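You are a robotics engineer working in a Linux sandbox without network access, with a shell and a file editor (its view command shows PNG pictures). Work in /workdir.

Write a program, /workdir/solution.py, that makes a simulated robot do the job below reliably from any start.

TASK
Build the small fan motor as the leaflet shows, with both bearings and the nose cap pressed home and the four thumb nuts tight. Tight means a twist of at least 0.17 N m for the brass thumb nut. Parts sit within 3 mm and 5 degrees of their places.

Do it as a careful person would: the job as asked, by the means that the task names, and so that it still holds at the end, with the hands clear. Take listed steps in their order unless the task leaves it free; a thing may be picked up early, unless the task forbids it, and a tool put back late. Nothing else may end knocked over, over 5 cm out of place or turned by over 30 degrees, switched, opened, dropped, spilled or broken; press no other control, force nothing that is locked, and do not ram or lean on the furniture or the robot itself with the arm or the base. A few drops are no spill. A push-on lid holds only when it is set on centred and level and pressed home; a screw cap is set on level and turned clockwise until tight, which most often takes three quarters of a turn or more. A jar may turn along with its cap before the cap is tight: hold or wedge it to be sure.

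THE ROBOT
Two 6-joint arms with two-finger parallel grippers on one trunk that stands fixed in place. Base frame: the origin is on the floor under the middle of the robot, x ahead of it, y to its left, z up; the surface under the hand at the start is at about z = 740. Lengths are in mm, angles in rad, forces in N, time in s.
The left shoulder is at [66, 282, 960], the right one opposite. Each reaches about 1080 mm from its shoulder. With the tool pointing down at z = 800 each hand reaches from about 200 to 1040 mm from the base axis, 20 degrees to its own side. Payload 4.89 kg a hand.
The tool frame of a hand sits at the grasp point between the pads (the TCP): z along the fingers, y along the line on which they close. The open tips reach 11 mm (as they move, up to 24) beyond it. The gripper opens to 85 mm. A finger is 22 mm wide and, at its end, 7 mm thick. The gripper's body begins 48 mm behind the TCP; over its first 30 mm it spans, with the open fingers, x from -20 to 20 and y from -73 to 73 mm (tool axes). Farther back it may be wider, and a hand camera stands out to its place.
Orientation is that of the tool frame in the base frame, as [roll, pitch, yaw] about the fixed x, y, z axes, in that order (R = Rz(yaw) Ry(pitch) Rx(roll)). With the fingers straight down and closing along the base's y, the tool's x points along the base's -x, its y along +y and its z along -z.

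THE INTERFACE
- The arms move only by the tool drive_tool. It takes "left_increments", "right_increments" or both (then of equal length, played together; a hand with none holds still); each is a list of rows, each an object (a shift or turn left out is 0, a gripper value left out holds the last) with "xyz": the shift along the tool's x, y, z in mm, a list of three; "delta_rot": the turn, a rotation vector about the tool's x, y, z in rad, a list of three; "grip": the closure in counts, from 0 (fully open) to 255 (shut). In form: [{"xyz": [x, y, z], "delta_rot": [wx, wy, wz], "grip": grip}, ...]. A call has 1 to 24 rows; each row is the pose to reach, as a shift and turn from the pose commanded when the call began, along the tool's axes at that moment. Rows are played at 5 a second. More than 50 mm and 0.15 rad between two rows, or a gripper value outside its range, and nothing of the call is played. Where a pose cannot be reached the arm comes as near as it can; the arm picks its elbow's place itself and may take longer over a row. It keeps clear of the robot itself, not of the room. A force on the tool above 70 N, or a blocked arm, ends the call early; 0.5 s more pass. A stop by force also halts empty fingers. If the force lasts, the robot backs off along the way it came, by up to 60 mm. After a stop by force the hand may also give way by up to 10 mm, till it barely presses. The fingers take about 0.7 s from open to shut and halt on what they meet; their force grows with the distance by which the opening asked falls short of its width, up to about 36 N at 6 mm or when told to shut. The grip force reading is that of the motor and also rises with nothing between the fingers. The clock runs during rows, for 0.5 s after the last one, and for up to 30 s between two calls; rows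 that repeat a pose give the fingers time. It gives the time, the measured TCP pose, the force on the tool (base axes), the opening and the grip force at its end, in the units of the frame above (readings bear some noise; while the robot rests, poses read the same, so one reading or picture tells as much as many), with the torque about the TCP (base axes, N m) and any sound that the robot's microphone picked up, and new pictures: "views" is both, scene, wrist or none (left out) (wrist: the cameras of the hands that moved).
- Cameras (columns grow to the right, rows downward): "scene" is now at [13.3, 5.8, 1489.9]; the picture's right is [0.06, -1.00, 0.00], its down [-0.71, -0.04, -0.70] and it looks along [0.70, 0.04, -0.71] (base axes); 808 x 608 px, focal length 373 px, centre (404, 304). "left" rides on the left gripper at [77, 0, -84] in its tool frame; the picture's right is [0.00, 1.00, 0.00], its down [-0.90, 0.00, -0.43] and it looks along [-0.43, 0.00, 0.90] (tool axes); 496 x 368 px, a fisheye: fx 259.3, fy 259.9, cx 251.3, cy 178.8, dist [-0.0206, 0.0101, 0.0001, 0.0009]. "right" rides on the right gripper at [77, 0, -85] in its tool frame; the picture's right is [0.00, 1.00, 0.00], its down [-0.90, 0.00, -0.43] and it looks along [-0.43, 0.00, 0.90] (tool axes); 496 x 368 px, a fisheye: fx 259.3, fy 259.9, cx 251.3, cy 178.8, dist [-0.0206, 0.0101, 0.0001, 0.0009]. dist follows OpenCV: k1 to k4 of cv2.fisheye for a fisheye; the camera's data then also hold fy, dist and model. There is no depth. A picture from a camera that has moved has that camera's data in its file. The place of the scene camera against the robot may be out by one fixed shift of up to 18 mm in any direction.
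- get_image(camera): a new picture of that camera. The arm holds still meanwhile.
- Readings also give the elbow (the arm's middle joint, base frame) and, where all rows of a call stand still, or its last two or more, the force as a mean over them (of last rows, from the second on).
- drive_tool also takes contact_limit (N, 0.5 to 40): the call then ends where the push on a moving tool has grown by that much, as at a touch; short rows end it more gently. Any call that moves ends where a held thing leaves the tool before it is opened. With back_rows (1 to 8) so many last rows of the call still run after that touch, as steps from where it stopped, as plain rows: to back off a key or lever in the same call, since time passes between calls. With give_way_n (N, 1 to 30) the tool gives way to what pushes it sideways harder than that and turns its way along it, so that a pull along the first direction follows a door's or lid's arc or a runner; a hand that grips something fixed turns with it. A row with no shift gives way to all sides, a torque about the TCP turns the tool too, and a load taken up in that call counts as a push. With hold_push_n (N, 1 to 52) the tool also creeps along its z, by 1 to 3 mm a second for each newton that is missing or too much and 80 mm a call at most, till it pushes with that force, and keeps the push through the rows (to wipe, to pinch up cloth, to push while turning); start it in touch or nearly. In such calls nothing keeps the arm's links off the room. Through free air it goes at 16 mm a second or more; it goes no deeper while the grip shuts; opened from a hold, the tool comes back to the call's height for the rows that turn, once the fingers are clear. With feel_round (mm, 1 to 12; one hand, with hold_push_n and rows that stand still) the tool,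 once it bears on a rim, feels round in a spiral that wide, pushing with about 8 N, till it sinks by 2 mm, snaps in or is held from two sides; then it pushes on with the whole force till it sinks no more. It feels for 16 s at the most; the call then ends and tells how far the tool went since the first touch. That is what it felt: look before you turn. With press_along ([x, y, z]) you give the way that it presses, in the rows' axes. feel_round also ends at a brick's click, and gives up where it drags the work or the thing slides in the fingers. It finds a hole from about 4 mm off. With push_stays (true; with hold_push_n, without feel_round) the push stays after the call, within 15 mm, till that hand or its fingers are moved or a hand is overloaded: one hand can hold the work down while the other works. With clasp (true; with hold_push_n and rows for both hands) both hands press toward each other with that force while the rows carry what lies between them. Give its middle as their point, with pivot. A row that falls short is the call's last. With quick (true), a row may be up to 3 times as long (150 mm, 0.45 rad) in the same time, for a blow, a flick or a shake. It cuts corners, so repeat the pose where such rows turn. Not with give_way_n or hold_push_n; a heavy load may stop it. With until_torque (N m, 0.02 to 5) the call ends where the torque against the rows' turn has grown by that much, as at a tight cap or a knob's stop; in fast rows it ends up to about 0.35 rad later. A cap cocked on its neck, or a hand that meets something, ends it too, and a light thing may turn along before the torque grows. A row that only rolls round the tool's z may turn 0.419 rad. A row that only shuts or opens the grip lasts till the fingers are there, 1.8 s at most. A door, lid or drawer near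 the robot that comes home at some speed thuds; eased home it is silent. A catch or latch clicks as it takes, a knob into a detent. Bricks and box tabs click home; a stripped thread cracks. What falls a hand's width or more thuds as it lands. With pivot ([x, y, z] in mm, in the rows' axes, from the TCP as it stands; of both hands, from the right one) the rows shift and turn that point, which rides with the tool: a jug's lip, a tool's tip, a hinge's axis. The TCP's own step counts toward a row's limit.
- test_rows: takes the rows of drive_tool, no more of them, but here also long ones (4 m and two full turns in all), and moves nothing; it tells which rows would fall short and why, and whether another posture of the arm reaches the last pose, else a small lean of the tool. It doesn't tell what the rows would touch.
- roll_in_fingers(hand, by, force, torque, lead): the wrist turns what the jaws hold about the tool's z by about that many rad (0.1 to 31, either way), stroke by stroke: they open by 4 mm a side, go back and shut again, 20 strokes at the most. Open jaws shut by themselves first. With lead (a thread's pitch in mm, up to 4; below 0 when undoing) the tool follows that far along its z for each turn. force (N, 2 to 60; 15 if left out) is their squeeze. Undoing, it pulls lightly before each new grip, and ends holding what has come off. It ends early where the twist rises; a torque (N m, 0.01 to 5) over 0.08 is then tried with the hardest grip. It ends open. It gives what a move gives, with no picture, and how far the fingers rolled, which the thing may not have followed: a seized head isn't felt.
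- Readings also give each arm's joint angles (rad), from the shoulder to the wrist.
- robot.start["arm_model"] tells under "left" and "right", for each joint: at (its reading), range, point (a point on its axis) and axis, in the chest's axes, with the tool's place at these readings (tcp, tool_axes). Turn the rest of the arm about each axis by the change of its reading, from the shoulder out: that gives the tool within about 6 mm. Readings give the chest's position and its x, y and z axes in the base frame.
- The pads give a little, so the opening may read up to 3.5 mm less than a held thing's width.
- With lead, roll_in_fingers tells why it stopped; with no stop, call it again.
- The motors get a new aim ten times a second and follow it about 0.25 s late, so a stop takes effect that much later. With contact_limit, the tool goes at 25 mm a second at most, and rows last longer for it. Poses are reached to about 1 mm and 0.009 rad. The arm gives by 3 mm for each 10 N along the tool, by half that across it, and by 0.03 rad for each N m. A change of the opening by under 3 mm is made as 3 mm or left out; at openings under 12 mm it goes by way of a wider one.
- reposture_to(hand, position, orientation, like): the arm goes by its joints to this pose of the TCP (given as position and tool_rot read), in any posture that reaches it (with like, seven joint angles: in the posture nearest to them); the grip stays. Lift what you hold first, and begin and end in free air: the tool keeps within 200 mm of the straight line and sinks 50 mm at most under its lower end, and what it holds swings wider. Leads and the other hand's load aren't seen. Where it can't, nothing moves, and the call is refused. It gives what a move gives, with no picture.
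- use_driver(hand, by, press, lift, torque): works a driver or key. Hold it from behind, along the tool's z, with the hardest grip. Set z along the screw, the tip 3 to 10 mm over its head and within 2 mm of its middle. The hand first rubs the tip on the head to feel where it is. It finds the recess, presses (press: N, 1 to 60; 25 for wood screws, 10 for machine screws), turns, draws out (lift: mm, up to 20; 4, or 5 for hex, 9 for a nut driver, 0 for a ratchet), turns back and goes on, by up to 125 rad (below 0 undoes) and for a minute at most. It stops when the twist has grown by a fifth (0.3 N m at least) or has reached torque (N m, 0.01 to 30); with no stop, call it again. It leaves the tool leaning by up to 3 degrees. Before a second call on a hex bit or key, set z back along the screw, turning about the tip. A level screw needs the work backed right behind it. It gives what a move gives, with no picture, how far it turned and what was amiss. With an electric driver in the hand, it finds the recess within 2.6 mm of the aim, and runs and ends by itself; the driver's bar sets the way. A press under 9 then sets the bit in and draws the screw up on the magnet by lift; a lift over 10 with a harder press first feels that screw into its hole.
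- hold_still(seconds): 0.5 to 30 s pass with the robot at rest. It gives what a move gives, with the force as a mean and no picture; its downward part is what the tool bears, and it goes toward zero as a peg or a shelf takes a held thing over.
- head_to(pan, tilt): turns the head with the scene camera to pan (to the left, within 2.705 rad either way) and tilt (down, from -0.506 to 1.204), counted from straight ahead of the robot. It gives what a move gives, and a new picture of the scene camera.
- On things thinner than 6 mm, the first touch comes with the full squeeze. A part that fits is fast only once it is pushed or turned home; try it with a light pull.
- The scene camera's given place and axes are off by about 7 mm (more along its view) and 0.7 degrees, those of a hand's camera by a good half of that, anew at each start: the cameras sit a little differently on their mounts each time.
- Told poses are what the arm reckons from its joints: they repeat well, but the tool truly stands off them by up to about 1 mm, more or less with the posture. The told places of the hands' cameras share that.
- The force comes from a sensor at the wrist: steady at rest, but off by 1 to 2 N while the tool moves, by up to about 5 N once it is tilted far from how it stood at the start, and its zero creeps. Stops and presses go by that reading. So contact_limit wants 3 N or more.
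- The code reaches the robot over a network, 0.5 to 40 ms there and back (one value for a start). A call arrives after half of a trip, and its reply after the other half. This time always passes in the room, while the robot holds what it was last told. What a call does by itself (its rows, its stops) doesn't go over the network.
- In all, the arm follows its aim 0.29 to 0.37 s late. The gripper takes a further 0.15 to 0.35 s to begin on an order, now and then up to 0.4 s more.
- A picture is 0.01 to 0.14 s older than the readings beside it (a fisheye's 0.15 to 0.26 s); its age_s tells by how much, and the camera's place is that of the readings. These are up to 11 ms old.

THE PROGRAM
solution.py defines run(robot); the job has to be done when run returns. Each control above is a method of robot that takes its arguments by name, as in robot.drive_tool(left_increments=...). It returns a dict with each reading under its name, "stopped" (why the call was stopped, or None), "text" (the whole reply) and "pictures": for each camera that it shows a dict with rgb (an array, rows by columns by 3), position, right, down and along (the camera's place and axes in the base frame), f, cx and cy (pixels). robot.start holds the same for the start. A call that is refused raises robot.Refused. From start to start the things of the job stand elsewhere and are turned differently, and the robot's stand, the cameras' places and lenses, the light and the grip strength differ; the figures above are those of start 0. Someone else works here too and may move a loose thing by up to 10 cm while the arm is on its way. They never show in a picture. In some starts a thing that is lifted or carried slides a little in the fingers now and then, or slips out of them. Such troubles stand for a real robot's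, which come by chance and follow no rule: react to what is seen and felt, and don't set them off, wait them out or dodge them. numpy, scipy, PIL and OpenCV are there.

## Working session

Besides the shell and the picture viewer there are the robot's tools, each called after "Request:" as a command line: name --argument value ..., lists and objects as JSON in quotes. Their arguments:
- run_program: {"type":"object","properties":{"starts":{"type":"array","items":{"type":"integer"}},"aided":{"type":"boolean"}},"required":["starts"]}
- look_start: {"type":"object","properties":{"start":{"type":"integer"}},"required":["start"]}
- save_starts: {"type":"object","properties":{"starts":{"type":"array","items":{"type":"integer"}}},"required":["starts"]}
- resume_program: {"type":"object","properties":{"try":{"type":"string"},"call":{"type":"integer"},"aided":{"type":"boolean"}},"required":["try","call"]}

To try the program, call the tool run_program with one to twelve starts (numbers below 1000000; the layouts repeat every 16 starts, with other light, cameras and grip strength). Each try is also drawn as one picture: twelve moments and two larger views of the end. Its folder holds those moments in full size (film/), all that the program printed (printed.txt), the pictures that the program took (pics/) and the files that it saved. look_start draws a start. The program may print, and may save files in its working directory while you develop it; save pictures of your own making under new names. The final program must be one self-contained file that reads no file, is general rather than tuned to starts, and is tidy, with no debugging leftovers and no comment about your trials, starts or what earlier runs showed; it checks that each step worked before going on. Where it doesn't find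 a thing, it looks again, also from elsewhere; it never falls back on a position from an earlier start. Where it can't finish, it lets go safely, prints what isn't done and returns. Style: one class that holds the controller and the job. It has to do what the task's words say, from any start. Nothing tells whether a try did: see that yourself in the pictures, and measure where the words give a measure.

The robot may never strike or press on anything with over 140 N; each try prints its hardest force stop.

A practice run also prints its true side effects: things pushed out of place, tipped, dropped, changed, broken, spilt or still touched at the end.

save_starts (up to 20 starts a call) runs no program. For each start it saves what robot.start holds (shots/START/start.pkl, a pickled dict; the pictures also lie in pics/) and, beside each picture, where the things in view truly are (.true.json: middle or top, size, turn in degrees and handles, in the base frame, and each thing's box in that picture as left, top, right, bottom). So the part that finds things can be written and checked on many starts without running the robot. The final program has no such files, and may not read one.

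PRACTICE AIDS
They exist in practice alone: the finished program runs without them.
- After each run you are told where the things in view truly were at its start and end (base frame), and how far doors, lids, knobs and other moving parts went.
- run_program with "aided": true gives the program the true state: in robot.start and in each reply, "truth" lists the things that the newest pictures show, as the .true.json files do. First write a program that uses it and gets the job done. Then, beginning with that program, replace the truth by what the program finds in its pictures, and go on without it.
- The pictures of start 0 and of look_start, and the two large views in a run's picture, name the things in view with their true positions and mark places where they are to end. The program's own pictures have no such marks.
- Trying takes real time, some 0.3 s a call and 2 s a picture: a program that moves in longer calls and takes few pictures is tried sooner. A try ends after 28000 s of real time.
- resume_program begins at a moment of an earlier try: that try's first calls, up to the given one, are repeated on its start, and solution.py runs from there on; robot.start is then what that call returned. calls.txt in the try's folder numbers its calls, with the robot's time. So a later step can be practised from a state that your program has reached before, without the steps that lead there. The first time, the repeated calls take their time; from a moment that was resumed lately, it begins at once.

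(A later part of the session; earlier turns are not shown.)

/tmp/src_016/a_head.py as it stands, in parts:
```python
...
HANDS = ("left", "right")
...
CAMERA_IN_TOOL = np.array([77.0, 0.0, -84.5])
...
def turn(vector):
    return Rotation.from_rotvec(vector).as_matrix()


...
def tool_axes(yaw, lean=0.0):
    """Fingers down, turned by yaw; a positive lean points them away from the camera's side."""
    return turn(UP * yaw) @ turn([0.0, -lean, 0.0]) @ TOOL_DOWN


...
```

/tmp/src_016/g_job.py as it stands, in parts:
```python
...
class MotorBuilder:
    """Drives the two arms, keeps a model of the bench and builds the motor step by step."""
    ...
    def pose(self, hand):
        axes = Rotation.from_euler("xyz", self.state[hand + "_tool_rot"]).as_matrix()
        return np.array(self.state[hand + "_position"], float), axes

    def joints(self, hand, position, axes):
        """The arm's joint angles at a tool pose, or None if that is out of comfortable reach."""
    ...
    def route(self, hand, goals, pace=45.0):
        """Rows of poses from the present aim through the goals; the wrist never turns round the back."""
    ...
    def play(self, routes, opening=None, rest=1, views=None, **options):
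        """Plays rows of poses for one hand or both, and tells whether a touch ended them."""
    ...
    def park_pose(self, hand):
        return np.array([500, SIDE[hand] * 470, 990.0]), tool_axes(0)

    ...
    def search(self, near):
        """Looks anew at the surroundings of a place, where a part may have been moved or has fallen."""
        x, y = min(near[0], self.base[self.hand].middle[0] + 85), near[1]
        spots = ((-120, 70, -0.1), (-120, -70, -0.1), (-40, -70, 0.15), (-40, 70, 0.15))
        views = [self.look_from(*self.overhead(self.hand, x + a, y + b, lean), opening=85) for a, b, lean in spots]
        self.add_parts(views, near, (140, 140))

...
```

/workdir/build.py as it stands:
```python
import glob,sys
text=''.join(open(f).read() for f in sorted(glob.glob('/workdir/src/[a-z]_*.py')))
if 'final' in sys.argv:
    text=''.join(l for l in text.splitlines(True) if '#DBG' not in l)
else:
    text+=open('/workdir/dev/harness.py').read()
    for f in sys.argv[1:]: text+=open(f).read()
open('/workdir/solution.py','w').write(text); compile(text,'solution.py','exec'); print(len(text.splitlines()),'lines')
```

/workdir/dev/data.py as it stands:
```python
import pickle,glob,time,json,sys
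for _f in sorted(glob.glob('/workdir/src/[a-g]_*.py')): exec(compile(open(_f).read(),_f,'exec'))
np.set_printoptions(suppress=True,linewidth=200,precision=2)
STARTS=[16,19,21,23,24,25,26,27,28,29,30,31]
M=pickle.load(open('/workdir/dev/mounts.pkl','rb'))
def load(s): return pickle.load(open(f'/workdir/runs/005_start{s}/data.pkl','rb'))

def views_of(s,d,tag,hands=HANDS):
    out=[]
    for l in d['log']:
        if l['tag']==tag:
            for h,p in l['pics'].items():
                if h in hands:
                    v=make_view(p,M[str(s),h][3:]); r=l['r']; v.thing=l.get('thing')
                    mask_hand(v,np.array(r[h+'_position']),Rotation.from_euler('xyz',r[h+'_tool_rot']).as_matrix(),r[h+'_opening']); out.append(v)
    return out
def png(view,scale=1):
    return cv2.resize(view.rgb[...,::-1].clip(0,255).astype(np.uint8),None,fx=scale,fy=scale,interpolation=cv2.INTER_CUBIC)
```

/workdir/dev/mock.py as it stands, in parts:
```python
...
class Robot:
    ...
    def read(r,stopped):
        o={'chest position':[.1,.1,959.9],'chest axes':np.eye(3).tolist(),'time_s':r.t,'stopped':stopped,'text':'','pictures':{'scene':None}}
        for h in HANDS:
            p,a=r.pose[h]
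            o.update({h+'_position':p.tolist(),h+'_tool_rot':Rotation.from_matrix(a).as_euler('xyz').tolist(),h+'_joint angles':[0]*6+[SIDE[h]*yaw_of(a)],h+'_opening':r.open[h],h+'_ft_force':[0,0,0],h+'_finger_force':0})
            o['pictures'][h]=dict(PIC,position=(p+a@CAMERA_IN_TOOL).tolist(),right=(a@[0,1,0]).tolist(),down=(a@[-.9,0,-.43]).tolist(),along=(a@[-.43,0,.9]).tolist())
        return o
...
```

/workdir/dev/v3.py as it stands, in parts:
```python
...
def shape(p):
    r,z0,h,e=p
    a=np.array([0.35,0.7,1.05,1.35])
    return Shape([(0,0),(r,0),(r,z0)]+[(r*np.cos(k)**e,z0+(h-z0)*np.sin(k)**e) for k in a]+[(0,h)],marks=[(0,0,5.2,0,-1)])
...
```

```bash
cd /workdir; python3 - <<'EOF'
import json,glob
f=sorted(glob.glob('/workdir/shots/1/**/*.true.json',recursive=True))
print(f[:3])
d=json.load(open(f[0]))
for t in (d if isinstance(d,list) else d.get('things',d)):
    if 'fan' in t['name'] or 'cap' in t['name']: print(t)
EOF
ls runs/017_start81/film; python3 - <<'EOF'
import cv2,numpy as np,glob
ims=[cv2.imread(f) for f in sorted(glob.glob('/workdir/runs/017_start81/film/*.png'))[-2:]]
print(ims[0].shape)
a=cv2.resize(cv2.imread('/workdir/runs/017_start81/pics/743_right.png'),None,fx=1.6,fy=1.6,interpolation=cv2.INTER_CUBIC)
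b=cv2.resize(ims[0][100:400,250:560],(608,a.shape[0]),interpolation=cv2.INTER_CUBIC)
cv2.imwrite('/tmp/p.png',np.hstack([a,b]))
EOF
```

```text
['/workdir/shots/1/pics/000_left.true.json', '/workdir/shots/1/pics/000_right.true.json', '/workdir/shots/1/pics/000_scene.true.json']
{'name': 'blue fan', 'centre': [720.0, -188.0, 763.0], 'size': [117.0, 121.0, 22.0], 'yaw': -90.0, 'tilt': 0, 'foot_top_z': [752.0, 774.0], 'box': [19, 197, 57, 247]}
00_0s.png
01_76s.png
02_178s.png
03_345s.png
04_667s.png
05_1018s.png
06_1267s.png
07_1742s.png
08_2385s.png
09_3090s.png
10_3424s.png
11_4001s.png
(400, 640, 3)
```

View /tmp/p.png

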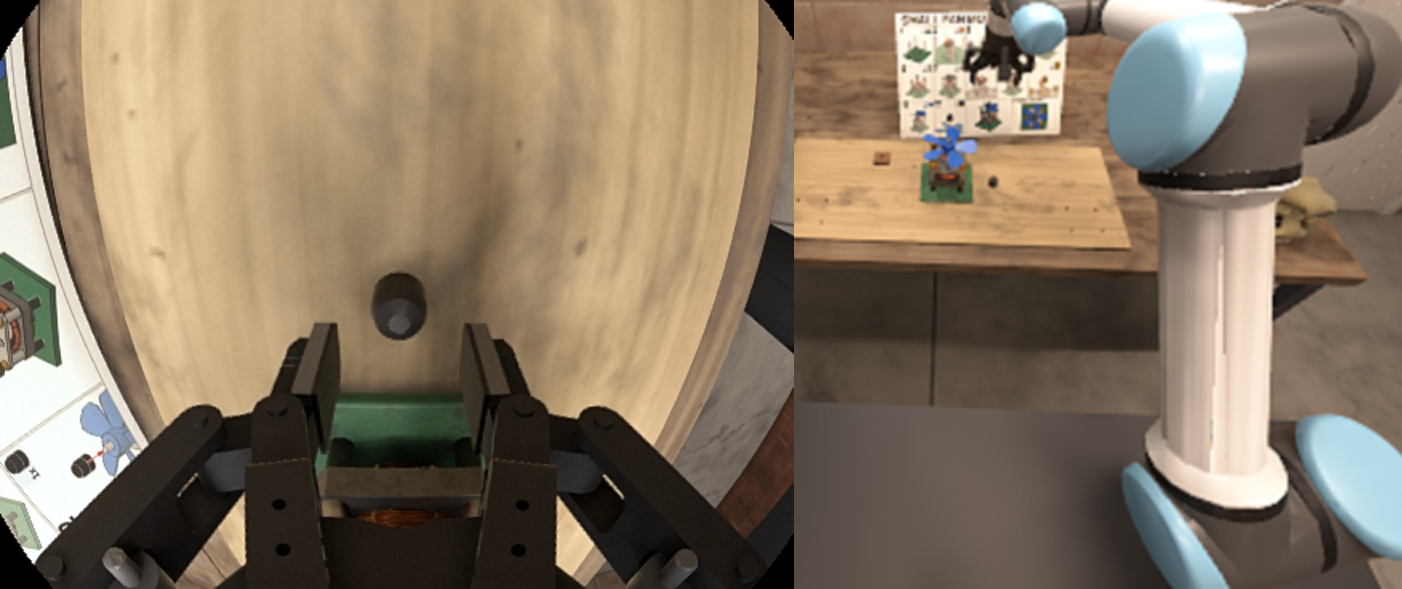

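```bash
cd /workdir; cat > /tmp/snaps.py <<'EOF'
import glob,re
for d in sorted(glob.glob('/workdir/runs/01[345]_start*')):
    try: L=open(d+'/log.txt').read().splitlines()
    except: continue
    out=[];step=None
    for l in L:
        if '=== STEP' in l:
            s=int(l.split('STEP')[1].split()[0])
            if s!=step and s in(0,12,19): out.append(f'| {s}:')
            step=s
        if step in(0,12,19):
            if 'SOUND' in l and 'snap' in l: out.append('SNAP')
            if ' press ' in l: out.append('p'+l.split(' press ')[1].split()[1])
            if ' lowered ' in l: out.append('L'+l.split(' lowered ')[1].split()[0][:5])
            if 'confirm cap' in l: out.append(re.search(r'\[true.*?\]',l)[0] if '[true' in l else '')
        elif 'SOUND' in l and 'snap' in l: out.append(f'snap@{step}')
    print(d[-11:],' '.join(out))
EOF
python3 /tmp/snaps.py; grep -h SOUND runs/015_start48/log.txt; grep -h KEYS runs/015_start48/log.txt
```

```text
013_start32 | 0: L771.6 p-0.11 SNAP p-0.71 | 12: L843.0 p0.24 SNAP p-0.56 | 19: L888.4 SNAP p1.69 p1.49 p1.69 p1.39 
013_start33 | 0: L772.4 p0.99 SNAP p0.29 | 12: L843.9 p1.24 SNAP p0.24 | 19: L888.3 SNAP p1.29 p1.19 p1.49 p1.29 
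013_start35 | 0: L772.4 p0.99 SNAP p-0.01 | 12: L844.7 p1.04 SNAP p0.04 | 19:
013_start37 | 0: L774.0 p1.09 SNAP p-0.11 | 12: L844.3 p1.24 SNAP p0.04 | 19: L888.4 SNAP p0.49 p0.39 
013_start39 | 0: L772.2 p1.29 SNAP p0.19 | 12: L846.0 p1.34 SNAP p0.34
013_start40 | 0: L772.7 p0.79 SNAP p-0.11 | 12: L844.3 p1.14 SNAP p0.04 | 19: L888.3 SNAP p1.19 p0.99 
013_start41 | 0: L774.5 L772.4 p0.89 SNAP p-0.11
013_start42 | 0: L772.2 p0.89 SNAP p0.09 | 12: L844.3 p1.14 SNAP p0.24 | 19: L894.7 L894.1 SNAP L887.0 p-0.51 p-0.71 
013_start43 | 0: L772.7 p1.19 SNAP p0.29 | 12: L844.1 p1.24 SNAP p0.34
013_start44 | 0: L772.0 p0.79 SNAP p-0.31 | 12: L843.9 p0.74 SNAP p-0.36 | 19: L888.5 SNAP p0.29 p0.09 
013_start45 | 0: L771.5 p0.59 SNAP p-0.51 | 12: L846.6 L844.1 p0.54 SNAP p-0.36 | 19: L888.7 SNAP p1.39 p1.29 p1.59 p1.09 
013_start47 | 0: L772.5 p1.49 SNAP p0.49 | 12: L844.0 p1.14 SNAP p-0.06 | 19:
014_start32 | 0: L771.6 p0.09 SNAP p-0.71 | 12: L843.2 p0.54 SNAP p-0.56 | 19: L894.6 L894.3 L888.5 SNAP p0.39 p0.29 
014_start33 | 0: L774.2 L774.0 p1.19 SNAP p0.29 | 12: L844.5 p1.34 SNAP p0.34 | 19: L889.8 SNAP p0.19 p0.09 
014_start34 | 0: L772.1 p1.29 SNAP p0.19 | 12: L843.8 p1.44 SNAP p0.34 | 19: L890.0 SNAP p0.29 p0.09 
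014_start35 | 0: L772.6 p1.09 SNAP p-0.01
014_start36 | 0: L773.8 p1.99 SNAP p0.79 | 12: L844.9 p2.04 SNAP p1.24 p1.14 p0.94 | 19: L887.9 SNAP p2.29 p2.19 p1.99 p1.79 
014_start38 | 0: L772.6 p0.69 SNAP p-0.11 | 12: L844.1 p0.74 SNAP p0.04 | 19: L888.2 SNAP p1.29 p1.19 p1.19 p0.99 
014_start39 | 0: L772.1 p0.99 SNAP p0.19 | 12: L845.9 p1.44 SNAP p0.04
014_start40 | 0: L774.6 L774.3 L772.0 p0.79 SNAP p-0.21 | 12: L846.3 L844.1 p1.04 SNAP p0.04 | 19: L888.4 SNAP p1.19 p0.99 
014_start41 | 0: L772.2 p0.69 SNAP p-0.21 | 12: L844.1 p0.84 SNAP p-0.06 | 19: L889.5 SNAP p-0.21 p-0.41 
014_start43 | 0: L772.9 p1.09 SNAP p0.29 | 12: L846.2 L844.7 p1.34 SNAP p0.54 | 19: L888.3 SNAP p1.19 p1.09 p1.29 p1.09 
014_start46 | 0: L774.0 p1.29 SNAP p0.29 | 12: L845.9 p1.24 SNAP p0.34 | 19: L889.6 SNAP p0.29 p0.19 
014_start47 | 0: L772.8 p1.79 SNAP p0.49
015_start48 | 0: L772.8 p1.49 SNAP p0.39 | 12: L845.2 p1.54 SNAP p0.54 | 19: L894.7 L894.5 SNAP L887.2 p0.39 p0.29 
015_start51 | 0: L772.2 p0.69 SNAP p-0.31 | 12: L846.4 L843.9 p0.84 SNAP p-0.16 | 19: L888.3 SNAP p0.19 p-0.01 
015_start52 | 0: L771.7 p0.69 SNAP p-0.31 | 12: L843.8 p0.74 SNAP p-0.36 | 19: L888.0 SNAP p-0.21 p-0.31 
015_start53 | 0: L772.7 p0.89 SNAP p-0.01 | 12: L844.3 p1.34 SNAP p0.14 | 19: L889.7 SNAP p0.09 p-0.11 
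015_start55 | 0: L772.5 p1.09 SNAP p-0.01 | 12: L844.4 p1.04 SNAP p0.04 | 19: L888.4 SNAP p0.49 p0.29 
015_start56 | 0: L773.2 p1.49 SNAP p0.39 | 12: L845.2 p1.74 SNAP p0.64 | 19: L894.1 L888.3 SNAP p0.69 p0.59 
015_start57 | 0: L772.4 p0.99 SNAP p0.09 | 12: L845.1 p1.24 SNAP p0.24 | 19: L889.4 SNAP p0.19 p0.09 
015_start58 | 0: L772.3 p0.99 SNAP p-0.31 | 12: L843.9 p0.94 SNAP p0.14 | 19: L888.3 SNAP p-0.61 p-0.71 
015_start59 | 0: L772.3 p0.79 SNAP p0.09 | 12: L845.9 p1.14 SNAP p0.54 | 19: L888.1 SNAP p-0.71 p-0.91 
015_start60 | 0: L772.9 p1.19 SNAP p0.29 | 12: L844.5 p1.24 SNAP p0.34 | 19: L888.4 SNAP p0.39 p0.29 [true [0.1 0.1 0.5]
015_start61 | 0: L772.0 p1.09 SNAP p0.19 | 12: L843.9 p1.14 SNAP p0.34 | 19: L895.7 L895.6 L889.5 SNAP p0.49 p0.39 
015_start63 | 0: L772.4 p1.09 SNAP p-0.01 | 12: L844.2 p1.04 SNAP p0.14 | 19: L889.5 SNAP p0.09 p-0.01 
   SOUND 56 snap
   SOUND 385 snap
   SOUND 774 snap
KEYS ['stopped', 'text', 'time_s', 'left_position', 'left_tool_rot', 'left_ft_force', 'left_mean force', 'left_moment', 'left_opening', 'left_finger_force', 'left_joint angles', 'left_elbow', 'right_position', 'right_tool_rot', 'right_ft_force', 'right_mean force', 'right_moment', 'right_opening', 'right_finger_force', 'right_joint angles', 'right_elbow', "left joints allow a turn about the tool's z of", 'chest position', 'chest axes', 'head pan, tilt', 'truth', 'pictures']
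```

```bash
cd /workdir; for r in 013_start32 014_start32 013_start33 014_start33 014_start38 014_start40 015_start56 015_start59; do echo $r; awk '/=== STEP 19/{f=1} f' runs/$r/log.txt | grep -A12 " mouth " | tail -n +1 | sed 's/stopped in row \([0-9]*\).*commanded pose[^[]*/r\1 /; s/ r[0-9][0-9]* / /' | grep -v "^--" | cut -c1-110 | head -9; done
```

```text
013_start32
c570 v251 t2150 mouth cap [810.1  29.9 913.5] tilt 0 m 0.00  [-0.27  0.23 -0.  ] 0.00
c572 v251 t2153 STOP r7 [809.2  30.1 916.9] (1.30 -0.10 -0.80) 21.60
c572 v251 t2153 lowered 888.40 888.50 (1.30 -0.10 -0.80)
   SOUND 573 snap
c577 v251 t2161 STOP r7 [809.8  30.  935.6] (1.50 -0.30 -1.00) 0.00
c578 v251 t2164 press 20 1.69 (-1.30 -1.90 20.70)
c579 v251 t2166 press 38 1.49 (-2.70 -2.70 36.90)
c580 v251 t2168 OFF AIM [  0.2   0.  -23.6]
c581 v251 t2169 STOP r3 [810.   30.3 935.7] (1.50 -0.50 -0.50) 0.00
014_start32
c720 v214 t2601 mouth cap [808.2  30.5 913.6] tilt 0 m 0.00  [ 1.12  0.49 -0.  ] 0.00
c722 v214 t2604 STOP r5 [809.4  31.1 923.1] (0.50 -0.80 -0.10) 21.10
c722 v214 t2604 lowered 894.60 888.50 (0.50 -0.80 -0.10)
c724 v214 t2606 STOP r4 [809.7  30.8 922.8] (1.20 -0.60 -1.70) 21.10
c724 v214 t2606 lowered 894.30 888.50 (1.20 -0.60 -1.70)
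c725 v214 t2613 STOP r5 [808.5  28.  917. ] (2.90 1.70 -0.80) 21.10
c725 v214 t2613 FELT [808.74  28.5  888.5 ] (first touch: [-1.5, -2.6, 0.3])
c726 v214 t2614 STOP r4 [808.5  28.1 917. ] (2.20 1.10 -0.40) 21.10
c726 v214 t2614 lowered 888.50 888.50 (2.20 1.10 -0.40)
013_start33
c412 v175 t1695 mouth cap [660.9 -20.  913.6] tilt 0 m 0.00  [-0.61  0.24 -0.  ] 0.00
c414 v175 t1698 STOP r8 [660.4 -20.  917.4] (0.50 0.70 0.60) 22.00
c414 v175 t1698 lowered 888.30 888.50 (0.50 0.70 0.60)
   SOUND 415 snap
c419 v175 t1706 STOP r7 [660.4 -19.8 935.3] (0.10 0.70 0.30) 0.00
c420 v175 t1709 press 20 1.29 (-3.70 -1.70 21.30)
c421 v175 t1711 press 38 1.19 (-7.50 -3.80 38.90)
c422 v175 t1713 OFF AIM [  0.3   0.  -20.2]
c423 v175 t1714 STOP r5 [660.4 -19.7 935.3] (0.30 0.90 0.30) 0.00
014_start33
c661 v199 t2422 mouth cap [660.5 -19.2 913. ] tilt 0 m 0.00  [ 0.37 -0.63 -0.  ] 0.00
c663 v199 t2425 STOP r7 [661.8 -20.1 917.1] (0.70 -0.20 1.20) 22.00
c663 v199 t2425 lowered 889.80 888.50 (0.70 -0.20 1.20)
c668 v199 t2433 STOP r7 [661.1 -19.9 935.3] (0.80 -0.50 0.70) 0.00
   SOUND 669 snap
c669 v199 t2436 press 20 0.19 (-3.20 -2.60 19.50)
c670 v199 t2438 press 38 0.09 (-7.10 -4.80 38.70)
c671 v199 t2440 OFF AIM [ -0.7   0.  -20. ]
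c672 v200 t2441 confirm cap [660.9 -19.8 898.5] tilt 0 m 0.00  0.53
014_start38
c653 v199 t2466 mouth cap [609.6  81.2 912.8] tilt 0 m 0.00  [ 0.13 -0.06 -0.  ] 0.00
c655 v199 t2469 STOP r7 [610.   81.  916.6] (0.30 -1.00 1.30) 22.10
c655 v199 t2469 lowered 888.20 888.50 (0.30 -1.00 1.30)
   SOUND 656 snap
c660 v199 t2478 STOP r6 [610.3  81.1 935.3] (0.70 -1.50 1.70) 0.00
c661 v199 t2480 press 20 1.29 (-1.50 -3.10 19.80)
c662 v199 t2482 press 38 1.19 (-3.20 -6.00 39.10)
c663 v199 t2484 OFF AIM [ -0.5   0.1 -19.6]
c664 v199 t2486 STOP r5 [610.2  81.7 935.2] (0.20 -1.90 1.40) 0.00
014_start40
c662 v199 t2512 mouth cap [660.4 -20.3 913.3] tilt 0 m 0.00  [ 0.27  0.23 -0.  ] 0.00
c664 v199 t2515 STOP r7 [662.6 -19.7 916.9] (0.20 0.40 2.20) 21.70
c664 v199 t2515 lowered 888.40 888.50 (0.20 0.40 2.20)
   SOUND 665 snap
c669 v199 t2523 STOP r7 [660.5 -19.7 935.1] (-0.60 -0.20 1.30) 0.00
c670 v199 t2526 press 20 1.19 (-1.40 -1.90 18.50)
c671 v199 t2528 press 38 0.99 (-4.90 -3.70 37.70)
c672 v199 t2530 OFF AIM [ -0.3  -0.1 -19. ]
c673 v200 t2531 confirm cap [660.7 -20.  898.5] tilt 0 m 0.00  0.53
015_start56
c753 v218 t2830 mouth cap [660.3 -22.  913.4] tilt 0 m 0.00  [-0.26  0.1  -0.  ] 0.00
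c755 v218 t2833 STOP r5 [661.1 -21.4 922.2] (1.10 -0.80 -1.20) 21.60
c755 v218 t2833 lowered 894.11 888.50 (1.10 -0.80 -1.20)
c757 v218 t2836 STOP r6 [661.6 -21.1 916.4] (0.30 -0.90 0.20) 21.60
c757 v218 t2836 lowered 888.31 888.50 (0.30 -0.90 0.20)
   SOUND 758 snap
c762 v218 t2844 STOP r7 [660.6 -22.1 934.9] (0.70 -1.10 0.30) 0.00
c763 v218 t2847 press 20 0.69 (-2.80 -3.20 19.70)
c764 v218 t2849 press 38 0.59 (-4.30 -5.30 39.10)
015_start59
c627 v160 t2467 mouth cap [611.1  29.3 913. ] tilt 0 m 0.00  [-0.17  0.01 -0.  ] 0.00
c629 v160 t2470 STOP r8 [611.3  29.6 916.8] (0.00 -0.90 1.30) 21.50
c629 v160 t2470 lowered 888.10 888.50 (0.00 -0.90 1.30)
c634 v160 t2479 STOP r7 [611.7  29.6 934.6] (0.50 -1.30 1.20) 0.00
   SOUND 635 snap
c635 v160 t2481 press 20 -0.71 (-0.30 -0.70 20.40)
c636 v160 t2484 press 38 -0.91 (-2.70 -2.50 38.10)
c637 v160 t2486 OFF AIM [ -0.2   0.3 -18.7]
c638 v161 t2487 confirm cap [610.9  29.3 898.5] tilt 0 m 0.00  0.53
```

```bash
cd /workdir; cat > /tmp/snaps2.py <<'EOF'
import glob,re
for d in sorted(glob.glob('/workdir/runs/01[345]_start*')):
    try: T=open(d+'/log.txt').read()
    except: continue
    if '=== STEP 19' not in T or 'confirm cap' not in T: continue
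    L=T[T.index('=== STEP 19'):].splitlines()
    snap=[int(l.split()[1]) for l in L if 'SOUND' in l and 'snap' in l][0]
    low=[l for l in L if ' lowered ' in l][-1]; pr=[l for l in L if ' press 20' in l][0]
    c=lambda l:int(l.split()[0][1:])
    stop=[l for l in L if 'STOP' in l and c(l)==c(pr)-1][0]
    z=float(re.findall(r'\[(.*?)\]',stop)[-1].split()[2])
    print(d[-11:],'snap at', 'release' if snap==c(low)+1 else 'push20' if snap==c(pr) else 'contact' if snap==c(pr)-1 else f'held{snap-c(low)}','low',low.split('lowered')[1].split()[0],low.split()[-1],'touch %.1f'%(z-934),'p20',pr.split('press 20')[1].split()[0])
EOF
python3 /tmp/snaps2.py | sort -k4,4; grep -h "held name=cap" runs/015_*/log.txt | cut -c1-70 | head -12
```

```text
013_start45 snap at contact low 888.70 2.80) touch 1.4 p20 1.39
013_start42 snap at held-1 low 887.00 1.70) touch -0.5 p20 -0.51
015_start48 snap at held-1 low 887.20 -0.90) touch 0.4 p20 0.39
013_start37 snap at push20 low 888.40 1.40) touch 1.7 p20 0.49
013_start44 snap at push20 low 888.50 0.20) touch 1.4 p20 0.29
014_start32 snap at push20 low 888.50 -0.40) touch 1.7 p20 0.39
014_start33 snap at push20 low 889.80 1.20) touch 1.3 p20 0.19
014_start34 snap at push20 low 890.02 0.60) touch 1.4 p20 0.29
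014_start41 snap at push20 low 889.58 0.50) touch 1.0 p20 -0.21
014_start46 snap at push20 low 889.66 2.40) touch 1.7 p20 0.29
015_start51 snap at push20 low 888.30 1.90) touch 1.2 p20 0.19
015_start52 snap at push20 low 888.00 0.40) touch 0.6 p20 -0.21
015_start53 snap at push20 low 889.75 3.10) touch 1.2 p20 0.09
015_start55 snap at push20 low 888.40 0.00) touch 1.7 p20 0.49
015_start57 snap at push20 low 889.40 1.20) touch 1.3 p20 0.19
015_start58 snap at push20 low 888.30 -0.30) touch 0.2 p20 -0.61
015_start59 snap at push20 low 888.10 1.30) touch 0.6 p20 -0.71
015_start60 snap at push20 low 888.40 1.60) touch 1.6 p20 0.39
015_start61 snap at push20 low 889.55 1.10) touch 1.4 p20 0.49
015_start63 snap at push20 low 889.55 0.60) touch 1.1 p20 0.09
013_start32 snap at release low 888.40 -0.80) touch 1.6 p20 1.69
013_start33 snap at release low 888.30 0.60) touch 1.3 p20 1.29
013_start40 snap at release low 888.30 1.50) touch 1.2 p20 1.19
014_start36 snap at release low 887.90 1.50) touch 2.1 p20 2.29
014_start38 snap at release low 888.20 1.30) touch 1.3 p20 1.29
014_start40 snap at release low 888.40 2.20) touch 1.1 p20 1.19
014_start43 snap at release low 888.30 2.20) touch 1.3 p20 1.19
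015_start56 snap at release low 888.31 0.20) touch 0.9 p20 0.69
c735 v200 t2839 r7730 held name=cap middle=[-1.88  0.   19.85] axes=[[
c751 v205 t2905 r7850 held name=cap middle=[ 1.01  0.   20.  ] axes=[[
c764 v209 t2944 r7946 held name=cap middle=[ 0.51  0.   17.2 ] axes=[[
c603 v161 t2302 r6594 held name=cap middle=[-2.47  0.   20.13] axes=[[
c618 v166 t2346 r6668 held name=cap middle=[-2.41 -0.   19.  ] axes=[[
c633 v171 t2392 r6745 held name=cap middle=[-1.16  0.   18.82] axes=[[
c647 v175 t2437 r6818 held name=cap middle=[-0.22  0.   17.5 ] axes=[[
c699 v183 t2679 r7297 held name=cap middle=[ 0.05  0.   16.8 ] axes=[[
c646 v173 t2516 r7007 held name=cap middle=[-1.44  0.   19.49] axes=[[
c661 v177 t2566 r7103 held name=cap middle=[ 0.28 -0.   17.5 ] axes=[[
c626 v161 t2389 r6879 held name=cap middle=[ 0.37  0.   17.3 ] axes=[[
c748 v217 t2816 r7837 held name=cap middle=[ 1.25 -0.   16.59] axes=[[
```

```bash
cd /workdir; cat > dev/photo.py <<'EOF'

def run(robot):
    B = MotorBuilder(robot)
    B.play({hand: B.route(hand, [B.park_pose(hand)]) for hand in HANDS}, opening=40)
    for k, (p, yaw, lean) in enumerate((((400, -60, 1020), 1.57, -0.5), ((400, -60, 1020), -1.57, -0.5), ((420, -60, 1000), 2.3, -0.4))):
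        axes = turn([0, -lean, 0]) @ tool_axes(yaw)
        print(B.joints('right', np.array(p, float), axes))
        try:
            B.play({'right': B.route('right', [(np.array(p, float), axes)])}, views='scene')
        except Setback as e:
            print(e); continue
        pickle.dump((B.state['pictures']['scene'], B.pose('right')), open(f'photo{k}.pkl', 'wb'))
    # the left camera looks at the right hand from the side
    for k, yaw in enumerate((0.0, 1.57)):
        try:
            B.play({'right': B.route('right', [(np.array([620, -130, 880.]), tool_axes(yaw))])})
            axes = turn([-1.35, 0, 0]) @ tool_axes(1.57) if 0 else turn([-1.1, 0, 0]) @ tool_axes(-1.57)
            B.play({'left': B.route('left', [(np.array([620, 60, 1060.]), axes)])}, views='wrist')
        except Setback as e:
            print(e); continue
        pickle.dump((B.state['pictures']['left'], B.pose('right')), open(f'side{k}.pkl', 'wb'))
EOF
python3 build.py dev/photo.py; cd dev; python3 - <<'EOF'
from data import *
for s in(1.57,-1.57):
    a=turn([-1.1,0,0])@tool_axes(s); print(s,a[:,2],a@CAMERA_IN_TOOL,a@[-0.43,0,0.9])
EOF
```

```text
1801 lines
1.57 [ 0.   -0.89 -0.45] [ -0.06  40.38 106.95] [ 0.   -0.61 -0.79]
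-1.57 [ 0.   -0.89 -0.45] [ -0.06 110.23 -30.29] [ 0.   -1.   -0.03]
```

```bash
cd /workdir; ls; ls src dev; wc -l src/*
```

```text
build.py
dev
f.sh
m0.png
m1.png
mont.py
pics
runs
shots
solution.py
src
start0
tr.py
dev:
D0.pkl
D1.pkl
R0.pkl
R1.pkl
ba.py
base.py
basefit.py
before.py
cal.py
cam.py
ctl.py
ctl2.py
data.py
dims.py
e1.py
e10.py
e11.py
e12.py
e2.py
e3.py
e4.py
e5.py
e6.py
e7.py
e8.py
e9.py
ed.py
harness.py
last.py
lay.py
layouts.pkl
meas.py
mock.py
model1.pkl
model1.py
mos.py
mounts.pkl
o0.txt
o1.txt
old_a_head.py
old_b_cam.py
photo.py
pics.py
runs.py
seq.py
solution_016.py
t1.py
t10.py
t11.py
t12.py
t13.py
t14.py
t15.py
t16.py
t17.py
t2.py
t3.py
t4.py
t5.py
t6.py
t7.py
t8.py
t9.py
u1.py
u2.py
u3.py
u4.py
u5.py
u6.py
u7.py
u7b.py
v1.py
v2.py
v3.py
v4.py
v5.py
v6.py
v7.py
v8.py
v9.py
w1.py
w2.py
w3.py
w4.py
w5.py
w6.py
z.py

src:
a_head.py
b_cam.py
c_shapes.py
d_parts.py
e_find.py
f_grip.py
g_job.py
  113 src/a_head.py
   59 src/b_cam.py
  202 src/c_shapes.py
  100 src/d_parts.py
  274 src/e_find.py
  125 src/f_grip.py
  843 src/g_job.py
 1716 total
```

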